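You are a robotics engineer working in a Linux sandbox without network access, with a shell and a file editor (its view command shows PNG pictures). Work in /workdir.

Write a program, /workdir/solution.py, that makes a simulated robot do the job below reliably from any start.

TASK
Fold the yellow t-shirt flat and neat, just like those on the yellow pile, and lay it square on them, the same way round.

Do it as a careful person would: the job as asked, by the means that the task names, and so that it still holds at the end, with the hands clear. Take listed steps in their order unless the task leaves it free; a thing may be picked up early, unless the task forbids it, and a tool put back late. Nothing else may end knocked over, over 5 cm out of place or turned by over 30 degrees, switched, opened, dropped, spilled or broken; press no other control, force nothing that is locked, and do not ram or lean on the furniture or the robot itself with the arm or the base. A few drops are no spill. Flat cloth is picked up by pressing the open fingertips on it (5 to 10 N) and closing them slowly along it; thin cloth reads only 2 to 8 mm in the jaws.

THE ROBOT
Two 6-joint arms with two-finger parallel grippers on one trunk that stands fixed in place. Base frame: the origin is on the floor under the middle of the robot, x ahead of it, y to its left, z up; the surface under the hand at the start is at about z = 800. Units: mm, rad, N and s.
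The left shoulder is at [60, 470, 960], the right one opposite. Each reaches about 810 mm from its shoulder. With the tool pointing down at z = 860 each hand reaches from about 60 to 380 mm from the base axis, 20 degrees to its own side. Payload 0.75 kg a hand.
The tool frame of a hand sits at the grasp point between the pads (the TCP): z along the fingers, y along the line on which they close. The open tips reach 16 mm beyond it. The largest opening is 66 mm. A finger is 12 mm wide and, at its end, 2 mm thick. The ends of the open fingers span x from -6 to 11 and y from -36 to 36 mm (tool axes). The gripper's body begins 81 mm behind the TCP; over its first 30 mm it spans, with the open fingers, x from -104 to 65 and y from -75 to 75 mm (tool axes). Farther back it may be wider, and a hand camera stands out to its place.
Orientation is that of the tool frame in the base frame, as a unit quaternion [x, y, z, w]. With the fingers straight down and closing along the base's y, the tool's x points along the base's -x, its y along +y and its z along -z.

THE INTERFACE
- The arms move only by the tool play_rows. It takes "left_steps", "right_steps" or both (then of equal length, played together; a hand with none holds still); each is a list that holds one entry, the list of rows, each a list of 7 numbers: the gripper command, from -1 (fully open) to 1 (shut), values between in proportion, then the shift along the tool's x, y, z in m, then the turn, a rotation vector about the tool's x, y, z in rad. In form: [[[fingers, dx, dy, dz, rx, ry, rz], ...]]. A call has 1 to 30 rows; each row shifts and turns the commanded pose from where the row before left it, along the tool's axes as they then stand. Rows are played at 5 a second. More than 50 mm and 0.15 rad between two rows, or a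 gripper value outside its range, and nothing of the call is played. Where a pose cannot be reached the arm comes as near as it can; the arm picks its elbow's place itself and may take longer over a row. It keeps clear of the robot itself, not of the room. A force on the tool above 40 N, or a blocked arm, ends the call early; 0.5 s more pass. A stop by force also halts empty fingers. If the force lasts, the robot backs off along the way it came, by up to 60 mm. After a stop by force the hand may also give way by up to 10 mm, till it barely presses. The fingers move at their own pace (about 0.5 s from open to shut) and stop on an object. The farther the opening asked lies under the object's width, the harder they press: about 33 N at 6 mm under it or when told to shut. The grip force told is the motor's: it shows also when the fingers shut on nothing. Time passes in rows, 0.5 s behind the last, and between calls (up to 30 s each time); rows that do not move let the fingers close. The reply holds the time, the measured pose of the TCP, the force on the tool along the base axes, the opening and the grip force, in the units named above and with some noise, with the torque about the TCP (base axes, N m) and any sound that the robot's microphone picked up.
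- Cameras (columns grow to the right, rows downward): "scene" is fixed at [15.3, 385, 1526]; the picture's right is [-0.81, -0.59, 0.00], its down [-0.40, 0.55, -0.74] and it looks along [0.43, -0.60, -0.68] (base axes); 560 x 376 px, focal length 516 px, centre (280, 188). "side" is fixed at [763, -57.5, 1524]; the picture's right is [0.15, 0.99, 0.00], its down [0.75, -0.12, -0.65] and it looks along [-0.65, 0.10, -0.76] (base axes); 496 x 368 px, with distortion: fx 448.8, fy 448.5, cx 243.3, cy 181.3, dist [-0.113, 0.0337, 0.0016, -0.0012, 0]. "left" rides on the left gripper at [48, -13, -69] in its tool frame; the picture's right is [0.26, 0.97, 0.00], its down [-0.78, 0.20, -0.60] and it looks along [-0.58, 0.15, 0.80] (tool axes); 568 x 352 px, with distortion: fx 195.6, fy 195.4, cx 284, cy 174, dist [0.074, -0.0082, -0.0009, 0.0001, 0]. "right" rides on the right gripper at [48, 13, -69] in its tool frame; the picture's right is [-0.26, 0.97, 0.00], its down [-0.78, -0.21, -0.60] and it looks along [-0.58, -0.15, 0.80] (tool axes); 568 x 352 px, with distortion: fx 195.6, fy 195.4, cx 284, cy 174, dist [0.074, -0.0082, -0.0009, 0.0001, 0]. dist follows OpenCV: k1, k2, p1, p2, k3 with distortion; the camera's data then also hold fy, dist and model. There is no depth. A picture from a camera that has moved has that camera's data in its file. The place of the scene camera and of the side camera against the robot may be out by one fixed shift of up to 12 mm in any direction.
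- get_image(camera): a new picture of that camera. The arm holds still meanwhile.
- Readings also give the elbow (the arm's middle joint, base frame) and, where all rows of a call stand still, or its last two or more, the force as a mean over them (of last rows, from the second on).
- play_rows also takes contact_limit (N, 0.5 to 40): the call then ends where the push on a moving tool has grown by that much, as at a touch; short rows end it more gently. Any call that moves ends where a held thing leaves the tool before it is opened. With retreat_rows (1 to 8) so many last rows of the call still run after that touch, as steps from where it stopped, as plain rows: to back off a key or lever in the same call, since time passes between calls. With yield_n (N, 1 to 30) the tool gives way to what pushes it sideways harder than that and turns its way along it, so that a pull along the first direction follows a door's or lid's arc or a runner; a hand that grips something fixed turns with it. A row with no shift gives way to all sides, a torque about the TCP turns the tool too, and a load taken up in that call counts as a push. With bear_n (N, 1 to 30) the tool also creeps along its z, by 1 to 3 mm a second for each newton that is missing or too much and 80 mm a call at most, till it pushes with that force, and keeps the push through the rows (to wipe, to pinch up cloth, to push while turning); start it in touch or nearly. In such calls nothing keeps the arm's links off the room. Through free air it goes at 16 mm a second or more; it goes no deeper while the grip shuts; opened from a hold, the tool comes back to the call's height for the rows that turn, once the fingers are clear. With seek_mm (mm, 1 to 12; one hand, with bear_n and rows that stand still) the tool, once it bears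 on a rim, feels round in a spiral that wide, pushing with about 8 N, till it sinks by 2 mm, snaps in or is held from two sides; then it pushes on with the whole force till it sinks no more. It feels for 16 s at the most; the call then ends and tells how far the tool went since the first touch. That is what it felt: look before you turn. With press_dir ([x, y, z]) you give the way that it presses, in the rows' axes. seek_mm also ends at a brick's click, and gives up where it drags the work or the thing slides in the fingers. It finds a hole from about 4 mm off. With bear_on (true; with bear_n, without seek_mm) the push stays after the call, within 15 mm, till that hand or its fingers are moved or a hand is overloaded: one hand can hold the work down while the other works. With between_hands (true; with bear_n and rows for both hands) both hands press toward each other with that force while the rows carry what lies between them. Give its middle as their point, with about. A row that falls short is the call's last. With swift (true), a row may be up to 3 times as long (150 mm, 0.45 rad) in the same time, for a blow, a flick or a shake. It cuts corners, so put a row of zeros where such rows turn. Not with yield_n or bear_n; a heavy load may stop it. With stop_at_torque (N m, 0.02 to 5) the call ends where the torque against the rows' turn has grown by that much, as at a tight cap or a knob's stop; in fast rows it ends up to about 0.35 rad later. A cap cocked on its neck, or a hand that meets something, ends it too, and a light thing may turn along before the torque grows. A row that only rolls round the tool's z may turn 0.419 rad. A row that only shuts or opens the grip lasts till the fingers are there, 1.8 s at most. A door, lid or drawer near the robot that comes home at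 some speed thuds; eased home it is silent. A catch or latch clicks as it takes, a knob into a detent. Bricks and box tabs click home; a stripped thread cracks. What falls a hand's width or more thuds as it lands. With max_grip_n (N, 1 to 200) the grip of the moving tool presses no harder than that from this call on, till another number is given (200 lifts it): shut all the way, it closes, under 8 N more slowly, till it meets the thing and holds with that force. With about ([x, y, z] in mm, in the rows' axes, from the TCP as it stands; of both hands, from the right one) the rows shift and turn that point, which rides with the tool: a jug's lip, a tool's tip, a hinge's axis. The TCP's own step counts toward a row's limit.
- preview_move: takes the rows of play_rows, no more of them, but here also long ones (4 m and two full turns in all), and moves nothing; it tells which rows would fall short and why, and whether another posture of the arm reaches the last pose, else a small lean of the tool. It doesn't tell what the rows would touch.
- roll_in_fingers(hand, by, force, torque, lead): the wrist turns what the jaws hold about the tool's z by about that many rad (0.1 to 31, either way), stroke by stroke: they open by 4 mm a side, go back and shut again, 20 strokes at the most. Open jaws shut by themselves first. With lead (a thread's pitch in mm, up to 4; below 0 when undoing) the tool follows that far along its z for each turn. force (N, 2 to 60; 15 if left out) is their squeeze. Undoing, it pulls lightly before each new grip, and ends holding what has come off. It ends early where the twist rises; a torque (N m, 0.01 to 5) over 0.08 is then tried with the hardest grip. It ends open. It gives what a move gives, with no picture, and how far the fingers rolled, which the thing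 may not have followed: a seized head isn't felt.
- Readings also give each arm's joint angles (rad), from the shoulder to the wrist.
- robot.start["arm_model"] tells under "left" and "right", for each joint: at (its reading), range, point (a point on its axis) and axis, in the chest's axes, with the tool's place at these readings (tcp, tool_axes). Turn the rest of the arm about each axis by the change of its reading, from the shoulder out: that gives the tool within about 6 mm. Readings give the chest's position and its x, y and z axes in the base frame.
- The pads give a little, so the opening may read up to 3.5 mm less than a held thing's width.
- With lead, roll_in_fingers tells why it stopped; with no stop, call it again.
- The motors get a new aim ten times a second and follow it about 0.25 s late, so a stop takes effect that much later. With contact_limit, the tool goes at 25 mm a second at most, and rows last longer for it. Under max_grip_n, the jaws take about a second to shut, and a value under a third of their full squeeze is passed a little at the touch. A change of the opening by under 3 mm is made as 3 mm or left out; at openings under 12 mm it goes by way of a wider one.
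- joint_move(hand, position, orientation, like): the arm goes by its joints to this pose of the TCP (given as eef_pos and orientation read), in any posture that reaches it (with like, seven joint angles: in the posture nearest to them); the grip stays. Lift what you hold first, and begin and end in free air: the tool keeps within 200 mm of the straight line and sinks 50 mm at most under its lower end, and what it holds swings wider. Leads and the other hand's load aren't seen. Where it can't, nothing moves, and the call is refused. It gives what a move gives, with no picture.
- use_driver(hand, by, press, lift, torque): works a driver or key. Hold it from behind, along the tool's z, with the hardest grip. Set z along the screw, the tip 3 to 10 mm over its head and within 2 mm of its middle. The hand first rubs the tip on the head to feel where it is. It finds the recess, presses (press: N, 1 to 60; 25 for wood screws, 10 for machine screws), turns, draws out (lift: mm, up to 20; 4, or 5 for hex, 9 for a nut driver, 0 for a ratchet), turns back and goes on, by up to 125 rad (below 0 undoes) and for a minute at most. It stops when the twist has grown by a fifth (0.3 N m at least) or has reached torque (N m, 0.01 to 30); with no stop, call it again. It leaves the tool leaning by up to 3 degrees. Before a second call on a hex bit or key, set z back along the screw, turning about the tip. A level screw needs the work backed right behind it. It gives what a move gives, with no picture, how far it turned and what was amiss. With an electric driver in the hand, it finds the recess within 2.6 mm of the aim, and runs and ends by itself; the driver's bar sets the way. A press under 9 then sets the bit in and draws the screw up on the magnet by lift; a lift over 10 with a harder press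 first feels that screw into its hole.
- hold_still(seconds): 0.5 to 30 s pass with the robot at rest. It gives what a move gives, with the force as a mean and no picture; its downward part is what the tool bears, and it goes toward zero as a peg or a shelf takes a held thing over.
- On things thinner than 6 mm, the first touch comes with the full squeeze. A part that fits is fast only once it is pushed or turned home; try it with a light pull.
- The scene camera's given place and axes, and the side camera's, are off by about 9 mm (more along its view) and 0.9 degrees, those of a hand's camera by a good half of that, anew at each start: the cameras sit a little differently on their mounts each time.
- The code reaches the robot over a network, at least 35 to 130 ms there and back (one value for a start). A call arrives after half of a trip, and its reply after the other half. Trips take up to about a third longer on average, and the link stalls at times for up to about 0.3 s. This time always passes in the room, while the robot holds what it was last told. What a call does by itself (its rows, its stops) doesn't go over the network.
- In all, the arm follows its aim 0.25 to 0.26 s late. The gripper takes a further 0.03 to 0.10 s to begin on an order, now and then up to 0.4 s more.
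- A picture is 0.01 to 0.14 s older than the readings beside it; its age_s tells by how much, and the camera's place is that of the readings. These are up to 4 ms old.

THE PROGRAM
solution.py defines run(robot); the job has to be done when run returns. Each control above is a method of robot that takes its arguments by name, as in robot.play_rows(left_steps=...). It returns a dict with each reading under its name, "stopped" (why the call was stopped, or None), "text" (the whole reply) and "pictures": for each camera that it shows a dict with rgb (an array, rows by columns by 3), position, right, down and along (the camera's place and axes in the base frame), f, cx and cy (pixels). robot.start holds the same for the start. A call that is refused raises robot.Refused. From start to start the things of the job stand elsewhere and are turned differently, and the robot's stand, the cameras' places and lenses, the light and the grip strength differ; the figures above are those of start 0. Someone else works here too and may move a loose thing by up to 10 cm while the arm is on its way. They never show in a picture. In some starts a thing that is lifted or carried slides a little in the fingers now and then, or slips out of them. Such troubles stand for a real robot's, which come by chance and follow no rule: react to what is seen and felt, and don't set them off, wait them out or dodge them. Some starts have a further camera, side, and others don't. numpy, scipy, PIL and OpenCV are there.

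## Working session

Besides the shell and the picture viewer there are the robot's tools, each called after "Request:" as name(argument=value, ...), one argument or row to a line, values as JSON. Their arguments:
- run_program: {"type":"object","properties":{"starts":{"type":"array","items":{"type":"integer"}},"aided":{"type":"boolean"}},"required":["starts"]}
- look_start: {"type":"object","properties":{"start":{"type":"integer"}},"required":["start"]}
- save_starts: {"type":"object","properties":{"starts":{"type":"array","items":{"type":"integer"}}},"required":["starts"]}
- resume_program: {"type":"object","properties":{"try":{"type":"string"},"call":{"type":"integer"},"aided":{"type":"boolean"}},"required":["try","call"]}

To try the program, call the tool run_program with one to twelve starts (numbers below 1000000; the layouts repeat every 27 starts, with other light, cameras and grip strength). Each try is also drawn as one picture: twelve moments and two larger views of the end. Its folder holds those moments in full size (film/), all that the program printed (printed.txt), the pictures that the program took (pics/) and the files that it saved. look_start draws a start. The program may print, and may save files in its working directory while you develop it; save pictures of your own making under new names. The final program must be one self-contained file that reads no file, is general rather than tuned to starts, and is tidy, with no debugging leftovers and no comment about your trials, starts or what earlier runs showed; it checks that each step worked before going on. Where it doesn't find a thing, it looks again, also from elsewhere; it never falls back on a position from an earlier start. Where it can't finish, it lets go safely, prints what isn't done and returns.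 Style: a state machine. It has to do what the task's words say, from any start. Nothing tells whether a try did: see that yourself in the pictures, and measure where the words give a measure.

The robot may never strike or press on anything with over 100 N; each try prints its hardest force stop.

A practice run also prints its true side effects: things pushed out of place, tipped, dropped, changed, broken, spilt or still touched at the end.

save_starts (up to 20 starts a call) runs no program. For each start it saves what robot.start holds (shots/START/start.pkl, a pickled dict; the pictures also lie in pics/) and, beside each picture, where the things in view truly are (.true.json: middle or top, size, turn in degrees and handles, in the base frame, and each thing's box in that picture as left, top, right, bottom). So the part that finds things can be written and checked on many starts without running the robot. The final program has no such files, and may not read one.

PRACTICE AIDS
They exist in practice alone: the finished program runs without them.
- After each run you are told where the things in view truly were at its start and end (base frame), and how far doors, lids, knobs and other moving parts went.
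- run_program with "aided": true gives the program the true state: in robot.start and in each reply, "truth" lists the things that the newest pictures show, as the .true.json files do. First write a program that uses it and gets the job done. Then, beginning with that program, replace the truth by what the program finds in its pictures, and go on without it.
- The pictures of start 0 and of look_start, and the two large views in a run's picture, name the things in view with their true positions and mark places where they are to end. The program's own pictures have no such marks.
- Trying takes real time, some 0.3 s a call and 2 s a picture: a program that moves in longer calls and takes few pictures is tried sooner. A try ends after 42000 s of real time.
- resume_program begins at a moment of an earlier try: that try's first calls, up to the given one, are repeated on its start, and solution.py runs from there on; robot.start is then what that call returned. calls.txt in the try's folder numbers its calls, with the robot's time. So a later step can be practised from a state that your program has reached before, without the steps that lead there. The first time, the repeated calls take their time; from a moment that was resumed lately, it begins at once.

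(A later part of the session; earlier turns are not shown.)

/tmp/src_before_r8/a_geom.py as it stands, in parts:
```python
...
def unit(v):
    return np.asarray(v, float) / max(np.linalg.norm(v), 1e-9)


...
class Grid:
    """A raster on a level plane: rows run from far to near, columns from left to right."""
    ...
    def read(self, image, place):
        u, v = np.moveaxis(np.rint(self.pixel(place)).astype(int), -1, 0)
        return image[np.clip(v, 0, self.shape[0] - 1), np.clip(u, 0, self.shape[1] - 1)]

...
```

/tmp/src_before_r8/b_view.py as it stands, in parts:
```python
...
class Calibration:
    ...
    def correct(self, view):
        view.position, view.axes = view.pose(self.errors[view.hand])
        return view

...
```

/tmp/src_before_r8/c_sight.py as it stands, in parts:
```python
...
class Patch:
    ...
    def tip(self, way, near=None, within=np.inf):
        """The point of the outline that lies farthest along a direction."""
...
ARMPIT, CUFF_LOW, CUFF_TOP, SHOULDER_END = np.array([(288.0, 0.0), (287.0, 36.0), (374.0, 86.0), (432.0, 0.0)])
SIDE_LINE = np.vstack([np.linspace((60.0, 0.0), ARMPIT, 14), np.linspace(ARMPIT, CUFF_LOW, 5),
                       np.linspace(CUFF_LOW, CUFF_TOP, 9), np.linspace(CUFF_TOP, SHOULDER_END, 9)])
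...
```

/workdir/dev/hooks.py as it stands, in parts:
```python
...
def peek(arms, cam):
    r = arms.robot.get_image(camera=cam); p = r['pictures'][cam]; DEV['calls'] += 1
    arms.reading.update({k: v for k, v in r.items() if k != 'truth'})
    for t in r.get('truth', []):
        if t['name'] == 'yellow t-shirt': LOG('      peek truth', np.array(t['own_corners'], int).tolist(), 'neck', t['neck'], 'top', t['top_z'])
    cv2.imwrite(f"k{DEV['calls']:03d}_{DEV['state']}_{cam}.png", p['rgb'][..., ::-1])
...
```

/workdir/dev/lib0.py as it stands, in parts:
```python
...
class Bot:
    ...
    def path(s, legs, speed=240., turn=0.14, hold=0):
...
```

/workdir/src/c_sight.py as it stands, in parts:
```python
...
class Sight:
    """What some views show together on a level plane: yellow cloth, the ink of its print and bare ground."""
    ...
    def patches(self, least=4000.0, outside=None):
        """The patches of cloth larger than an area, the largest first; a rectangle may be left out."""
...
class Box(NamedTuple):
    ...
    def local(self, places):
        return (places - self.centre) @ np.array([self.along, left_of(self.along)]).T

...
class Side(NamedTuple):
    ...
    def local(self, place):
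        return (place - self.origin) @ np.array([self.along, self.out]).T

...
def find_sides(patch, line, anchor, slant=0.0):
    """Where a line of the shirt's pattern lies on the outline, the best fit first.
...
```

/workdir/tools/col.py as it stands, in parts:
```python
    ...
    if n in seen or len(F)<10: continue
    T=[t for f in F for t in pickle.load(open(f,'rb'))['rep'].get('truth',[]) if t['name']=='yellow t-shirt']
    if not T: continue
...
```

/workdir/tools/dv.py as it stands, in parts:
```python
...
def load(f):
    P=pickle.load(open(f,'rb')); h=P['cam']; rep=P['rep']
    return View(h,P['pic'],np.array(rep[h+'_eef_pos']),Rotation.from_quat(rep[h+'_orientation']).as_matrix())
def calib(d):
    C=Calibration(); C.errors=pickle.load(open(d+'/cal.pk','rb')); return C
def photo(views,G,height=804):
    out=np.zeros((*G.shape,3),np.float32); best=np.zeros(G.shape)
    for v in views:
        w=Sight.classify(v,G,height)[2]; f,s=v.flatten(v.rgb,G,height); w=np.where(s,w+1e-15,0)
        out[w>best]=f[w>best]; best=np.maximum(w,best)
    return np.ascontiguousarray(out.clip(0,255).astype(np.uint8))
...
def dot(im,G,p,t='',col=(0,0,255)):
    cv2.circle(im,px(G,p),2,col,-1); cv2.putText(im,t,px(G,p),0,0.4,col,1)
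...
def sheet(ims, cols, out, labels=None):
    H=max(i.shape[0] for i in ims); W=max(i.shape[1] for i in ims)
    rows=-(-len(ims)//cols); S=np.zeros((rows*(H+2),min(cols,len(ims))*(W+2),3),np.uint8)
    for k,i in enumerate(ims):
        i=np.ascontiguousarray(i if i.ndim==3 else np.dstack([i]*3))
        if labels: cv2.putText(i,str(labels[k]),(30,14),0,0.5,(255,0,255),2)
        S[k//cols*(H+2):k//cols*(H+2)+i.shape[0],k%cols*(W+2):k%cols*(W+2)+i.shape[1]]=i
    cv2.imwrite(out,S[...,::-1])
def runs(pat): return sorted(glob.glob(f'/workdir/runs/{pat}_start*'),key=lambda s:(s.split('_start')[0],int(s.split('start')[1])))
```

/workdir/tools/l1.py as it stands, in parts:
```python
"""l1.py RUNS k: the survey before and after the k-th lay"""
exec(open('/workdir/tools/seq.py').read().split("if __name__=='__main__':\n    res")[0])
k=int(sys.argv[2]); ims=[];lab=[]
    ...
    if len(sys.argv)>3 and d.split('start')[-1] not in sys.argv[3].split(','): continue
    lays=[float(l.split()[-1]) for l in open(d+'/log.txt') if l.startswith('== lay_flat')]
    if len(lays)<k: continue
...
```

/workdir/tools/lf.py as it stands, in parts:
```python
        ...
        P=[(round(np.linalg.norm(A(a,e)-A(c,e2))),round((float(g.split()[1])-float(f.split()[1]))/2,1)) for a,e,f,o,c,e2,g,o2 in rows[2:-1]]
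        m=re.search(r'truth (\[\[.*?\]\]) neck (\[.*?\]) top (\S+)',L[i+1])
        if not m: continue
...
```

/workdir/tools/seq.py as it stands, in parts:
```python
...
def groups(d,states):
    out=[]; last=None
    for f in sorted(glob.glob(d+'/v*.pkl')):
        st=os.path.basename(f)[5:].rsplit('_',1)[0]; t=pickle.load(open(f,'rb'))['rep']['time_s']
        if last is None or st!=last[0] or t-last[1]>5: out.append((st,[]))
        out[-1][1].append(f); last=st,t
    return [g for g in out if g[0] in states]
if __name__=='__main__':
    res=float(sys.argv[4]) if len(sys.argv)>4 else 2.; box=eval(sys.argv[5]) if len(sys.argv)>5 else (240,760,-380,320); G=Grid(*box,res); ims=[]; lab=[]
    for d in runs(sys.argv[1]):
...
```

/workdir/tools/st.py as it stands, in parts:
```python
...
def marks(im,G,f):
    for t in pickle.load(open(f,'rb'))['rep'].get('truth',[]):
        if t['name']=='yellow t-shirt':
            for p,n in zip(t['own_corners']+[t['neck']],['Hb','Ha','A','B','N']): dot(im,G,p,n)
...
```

View /workdir/view/a.png

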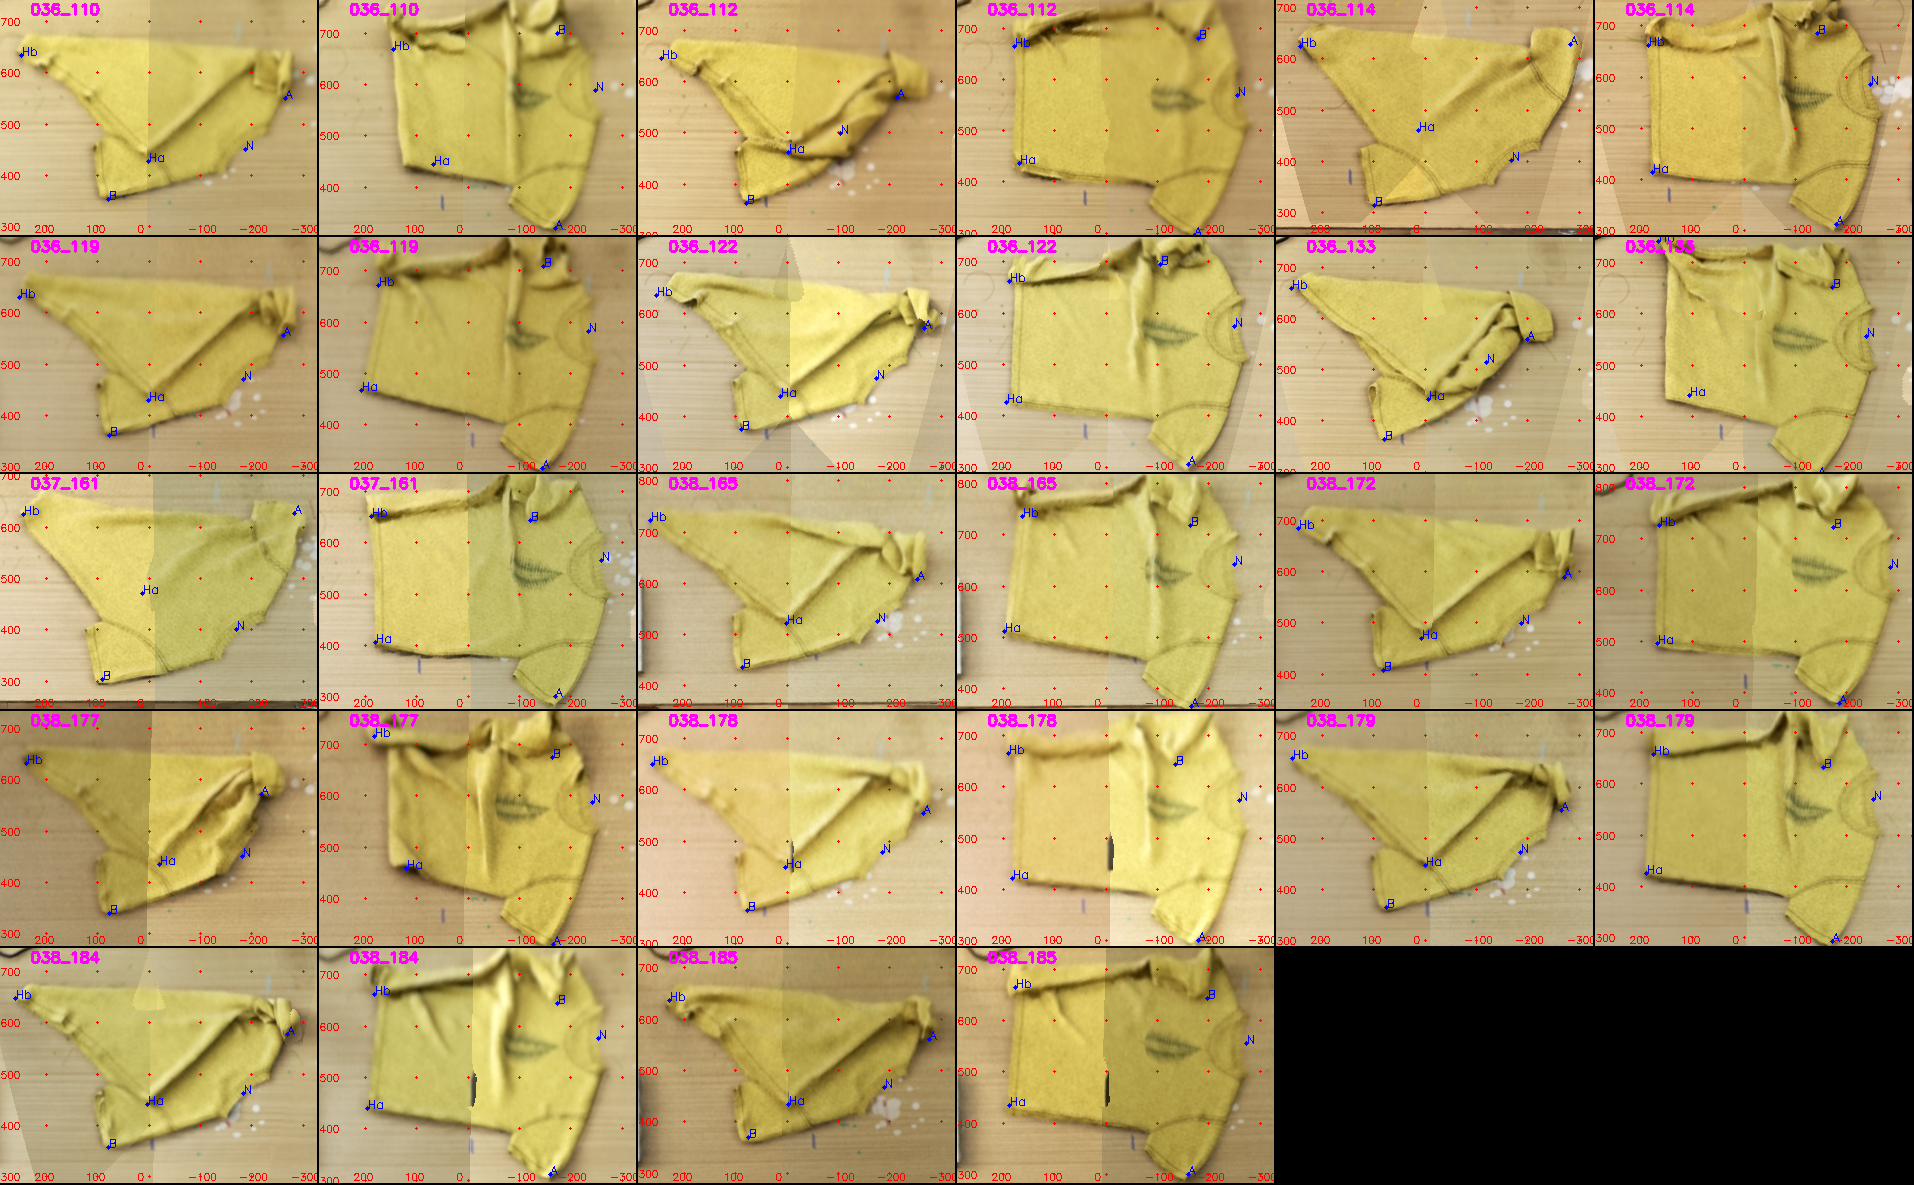

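```bash
cd /workdir; export OMP_NUM_THREADS=1; cat > /tmp/q.py <<'EOF'
exec(open('/workdir/tools/seq.py').read().split("if __name__=='__main__':\n    res")[0])
import re
for R in ('036','037','038'):
  for d in runs(R):
    L=open(d+'/log.txt').read().split('== ')
    C=calib(d); g=groups(d,['assess']); T=[pickle.load(open(x[1][0],'rb'))['rep']['time_s'] for x in g]
    for k,b in enumerate([b for b in L if b.startswith('lay_flat')]):
        t=float(b.split('\n')[0].split()[-1]); tr=eval(re.search(r'truth (\[\[.*?\]\])',b).group(1))
        P=re.findall(r'l (\[.*?\]) err=\[(.*?)\].*open=([\d.]+)',b)
        if len(P)<5: continue
        sh=[p for p in P if float(p[2])<12]; p=np.array(eval(sh[0][0]),float); p[:3]+=np.array(sh[0][1].split(),float)
        H=min(np.array(tr[:2]),key=lambda h:np.linalg.norm(h[:2]-p[:2]))
        i=[j for j,tt in enumerate(T) if tt>t]
        if not i: continue
        V=[C.correct(load(f)) for f in g[i[0]][1]]; S=Sight(V,Grid(230,850,-380,330,2.)).patches()[0]
        s=find_sides(S,SIDE_LINE,ARMPIT)[0]; c=S.tip(unit(s.out-s.along),s.origin,170)
        t2=[t for f in g[i[0]][1] for t in pickle.load(open(f,'rb'))['rep']['truth'] if t['name']=='yellow t-shirt'][0]
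        H2=min(np.array(t2['own_corners'][:2])[:,:2],key=lambda h:np.linalg.norm(h-c))
        print(d[-12:].replace('start',''),k+1,'grip-H',(p[:2]-H[:2]).round(),'yaw',p[3],'op',sh[0][2],sh[-1][2],'| misfit %.1f'%s.misfit,'corner',s.local(c).round(),'true',s.local(H2).round(),'gap',round(np.linalg.norm(H2-c)))
EOF
python3 /tmp/q.py
```

```text
036_110 1 grip-H [ 10. -18.] yaw -147.0 op 4.3 4.0 | misfit 4.8 corner [74. -8.] true [131. -13.] gap 57
036_110 2 grip-H [16. 33.] yaw -99.0 op 4.6 4.2 | misfit 4.0 corner [ 20. -14.] true [25. -7.] gap 8
036_110 3 grip-H [ 12. -21.] yaw -94.0 op 4.0 3.9 | misfit 4.2 corner [32. -6.] true [51.  0.] gap 20
036_110 4 grip-H [15. -8.] yaw -95.0 op 3.8 3.6 | misfit 3.0 corner [ 8. -7.] true [ 9. -2.] gap 5
036_110 5 grip-H [ 14. -24.] yaw -92.0 op 3.3 3.1 | misfit 3.6 corner [23.  4.] true [27. -3.] gap 8
036_110 6 grip-H [ -0. -20.] yaw -92.0 op 3.1 3.0 | misfit 2.8 corner [18.  1.] true [18.  5.] gap 4
036_110 7 grip-H [  6. -10.] yaw -141.0 op 4.2 4.0 | misfit 18.1 corner [147.  -1.] true [ 154. -118.] gap 117
036_112 1 grip-H [  8. -30.] yaw -149.0 op 3.6 2.8 | misfit 3.1 corner [ 19. -12.] true [ 25. -20.] gap 10
036_112 2 grip-H [ -3. -18.] yaw -96.0 op 3.9 3.7 | misfit 2.5 corner [ 6. -0.] true [-2.  9.] gap 11
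036_114 1 grip-H [ 10. -14.] yaw -143.0 op 3.5 3.4 | misfit 3.2 corner [15. -8.] true [15. -7.] gap 2
036_114 2 grip-H [ 10. -25.] yaw -94.0 op 3.8 3.5 | misfit 2.2 corner [10. -6.] true [8. 2.] gap 9
036_119 1 grip-H [ 21. -24.] yaw -145.0 op 4.7 4.3 | misfit 4.2 corner [ 8. -7.] true [5. 1.] gap 8
036_119 2 grip-H [ 11. -31.] yaw -103.0 op 3.5 3.5 | misfit 2.4 corner [ 9. -5.] true [4. 3.] gap 10
036_122 1 grip-H [ 15. -34.] yaw -149.0 op 2.1 2.1 | misfit 3.0 corner [14. -5.] true [ 4. -5.] gap 9
036_122 2 grip-H [  6. -34.] yaw -96.0 op 3.6 3.3 | misfit 2.7 corner [12. -3.] true [2. 5.] gap 13
036_122 3 grip-H [ 28. -23.] yaw -58.0 op 3.6 3.3 | misfit 2.3 corner [12. -8.] true [ 4. -1.] gap 11
036_133 1 grip-H [ 11. -26.] yaw -146.0 op 3.7 3.3 | misfit 3.8 corner [66. -5.] true [110. -15.] gap 45
036_133 2 grip-H [ 5. 18.] yaw -104.0 op 3.7 3.3 | misfit 6.9 corner [47. -2.] true [42.  7.] gap 10
036_133 3 grip-H [ 18. -31.] yaw -89.0 op 3.3 3.3 | misfit 3.2 corner [16.  8.] true [12. 17.] gap 10
036_133 4 grip-H [ 14. -32.] yaw -95.0 op 3.3 3.0 | misfit 2.6 corner [ 5. -2.] true [-0.  5.] gap 9
037_161 1 grip-H [ -4. -14.] yaw -142.0 op 3.5 3.4 | misfit 4.0 corner [ 15. -10.] true [ 15. -13.] gap 3
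037_161 2 grip-H [  2. -26.] yaw -95.0 op 3.7 3.6 | misfit 2.3 corner [ 5. -2.] true [-0. -8.] gap 8
037_161 3 grip-H [  0. -28.] yaw -93.0 op 3.5 3.1 | misfit 2.8 corner [13.  4.] true [11. -0.] gap 5
037_161 4 grip-H [  2. -25.] yaw -91.0 op 3.0 2.7 | misfit 2.5 corner [ 5. -3.] true [ 1. -7.] gap 6
038_165 1 grip-H [ -1. -19.] yaw -164.0 op 3.6 3.6 | misfit 4.0 corner [ 9. -9.] true [ 8. -9.] gap 1
038_165 2 grip-H [  4. -26.] yaw -99.0 op 3.9 3.9 | misfit 2.7 corner [12. -8.] true [11. -2.] gap 6
038_172 1 grip-H [  6. -20.] yaw -158.0 op 2.9 2.9 | misfit 3.1 corner [13. -7.] true [15. -9.] gap 2
038_172 2 grip-H [  3. -23.] yaw -94.0 op 3.1 3.1 | misfit 2.6 corner [ 6. -0.] true [7. 8.] gap 8
038_177 1 grip-H [ 13. -15.] yaw -148.0 op 3.9 3.1 | misfit 6.2 corner [ 56. -16.] true [88. -8.] gap 33
038_177 2 grip-H [20.  4.] yaw -103.0 op 4.7 4.7 | misfit 2.7 corner [ 22. -16.] true [ 30. -24.] gap 12
038_177 3 grip-H [  1. -17.] yaw -97.0 op 4.7 4.3 | misfit 4.7 corner [ 35. -17.] true [ 77. -11.] gap 43
038_177 4 grip-H [21. 18.] yaw -96.0 op 3.9 3.5 | misfit 2.3 corner [ 15. -13.] true [ 18. -15.] gap 4
038_177 5 grip-H [ 10. -21.] yaw -95.0 op 3.9 3.5 | misfit 3.5 corner [ 31. -12.] true [ 77. -11.] gap 46
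038_177 6 grip-H [14. 20.] yaw -95.0 op 3.1 2.7 | misfit 3.5 corner [ 51. -15.] true [68. -2.] gap 21
038_177 7 grip-H [ 7. -5.] yaw -135.0 op 3.9 3.5 | misfit 5.1 corner [25.  6.] true [27. 10.] gap 5
038_178 1 grip-H [  4. -21.] yaw -144.0 op 3.6 3.6 | misfit 3.6 corner [12. -2.] true [11. -1.] gap 1
038_178 2 grip-H [  7. -25.] yaw -97.0 op 3.6 3.6 | misfit 2.7 corner [ 9. -3.] true [ 5. -0.] gap 5
038_179 1 grip-H [ -6. -21.] yaw -146.0 op 4.0 3.8 | misfit 4.0 corner [ 7. -4.] true [ 8. -4.] gap 0
038_179 2 grip-H [  2. -23.] yaw -99.0 op 3.6 3.6 | misfit 2.6 corner [ 3. -2.] true [ 3. -2.] gap 0
038_184 1 grip-H [  2. -26.] yaw -146.0 op 3.2 2.9 | misfit 3.7 corner [ 8. -6.] true [ 6. -1.] gap 5
038_184 2 grip-H [  8. -30.] yaw -99.0 op 3.8 3.5 | misfit 2.8 corner [10. -3.] true [3. 2.] gap 8
038_185 1 grip-H [ -5. -16.] yaw -148.0 op 2.9 2.5 | misfit 3.5 corner [14.  0.] true [ 14. -12.] gap 13
038_185 2 grip-H [ -6. -23.] yaw -99.0 op 3.2 3.2 | misfit 2.2 corner [9. 0.] true [10. -4.] gap 4
```

```bash
cd /workdir; export OMP_NUM_THREADS=1; cat > /tmp/q.py <<'EOF'
exec(open('/workdir/tools/seq.py').read().split("if __name__=='__main__':\n    res")[0])
ims=[];lab=[]
for R in ('036','037','038'):
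  for d in runs(R):
    lays=[float(l.split()[-1]) for l in open(d+'/log.txt') if l.startswith('== lay_flat')]
    if not lays: continue
    C=calib(d); g=groups(d,['assess']); T=[pickle.load(open(x[1][0],'rb'))['rep']['time_s'] for x in g]
    j=max(j for j,t in enumerate(T) if t<=lays[0]); V=[C.correct(load(f)) for f in g[j][1]]
    S=Sight(V,Grid(230,850,-380,330,2.)).patches()[0]; s=find_sides(S,SIDE_LINE,ARMPIT)[0]
    t2=[t for f in g[j][1] for t in pickle.load(open(f,'rb'))['rep']['truth'] if t['name']=='yellow t-shirt'][0]
    cs=[S.tip(unit(s.out-k*s.along),s.origin,170) for k in(1,.6,.45)]
    H=min(np.array(t2['own_corners'][:2]),key=lambda h:np.linalg.norm(h[:2]-cs[0]))
    print(d[-3:],H[2],*[(s.local(c)-s.local(H[:2])).round() for c in cs], s.local(H[:2]).round())
    G=Grid(H[0]-110,H[0]+60,H[1]-130,H[1]+40,0.66); im=photo(V,G); marks(im,G,g[j][1][-1]); dot(im,G,cs[0],'',(255,0,0)); dot(im,G,cs[1],'',(0,160,0)); ims.append(im); lab.append(d[-3:])
sheet(ims,7,'/workdir/view/a.png',lab)
EOF
python3 /tmp/q.py; cat > /tmp/q2.py <<'EOF'
exec(open('/workdir/tools/dv.py').read())
ims=[];lab=[]
for n in (184,179,178,172):
    F=sorted(glob.glob(f'/workdir/runs/038_start{n}/k*_stack_*.png'))
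    for f in F[-3:]:
        im=cv2.imread(f)[...,::-1]
        im=im[20:290,20:330] if 'side' in f else im[40:310,130:440]
        ims.append(cv2.resize(im,None,fx=1.55,fy=1.55,interpolation=cv2.INTER_CUBIC)); lab.append(f'{n} '+os.path.basename(f))
sheet(ims,3,'/workdir/view/b.png',lab)
EOF
python3 /tmp/q2.py
```

```text
110 808.0 [-8. -6.] [-4. -3.] [-2. -1.] [63. 20.]
112 804.0 [  3. -13.] [  6. -10.] [  7. -10.] [61. 25.]
114 802.0 [-10.  -6.] [-7. -4.] [-6. -3.] [51.  7.]
119 812.0 [ -9. -21.] [ -6. -18.] [ -4. -17.] [63. 22.]
122 802.0 [  3. -20.] [  5. -18.] [  5. -18.] [66. 38.]
133 814.0 [ -2. -14.] [  0. -12.] [  2. -12.] [47. 12.]
161 802.0 [-3.  2.] [0. 4.] [5. 6.] [32. -7.]
165 803.0 [5. 1.] [8. 3.] [9. 4.] [40.  8.]
172 802.0 [-2. -8.] [-0. -6.] [ 1. -5.] [64. 25.]
177 812.0 [-9. -7.] [-6. -5.] [-5. -4.] [57.  9.]
178 805.0 [ 1. -6.] [ 3. -4.] [ 5. -3.] [44.  9.]
179 804.0 [ 6. -2.] [ 9. -0.] [11.  1.] [41. 10.]
184 805.0 [ 5. -7.] [ 7. -6.] [ 9. -5.] [42. 17.]
185 805.0 [3. 3.] [7. 6.] [9. 7.] [73. 10.]
```

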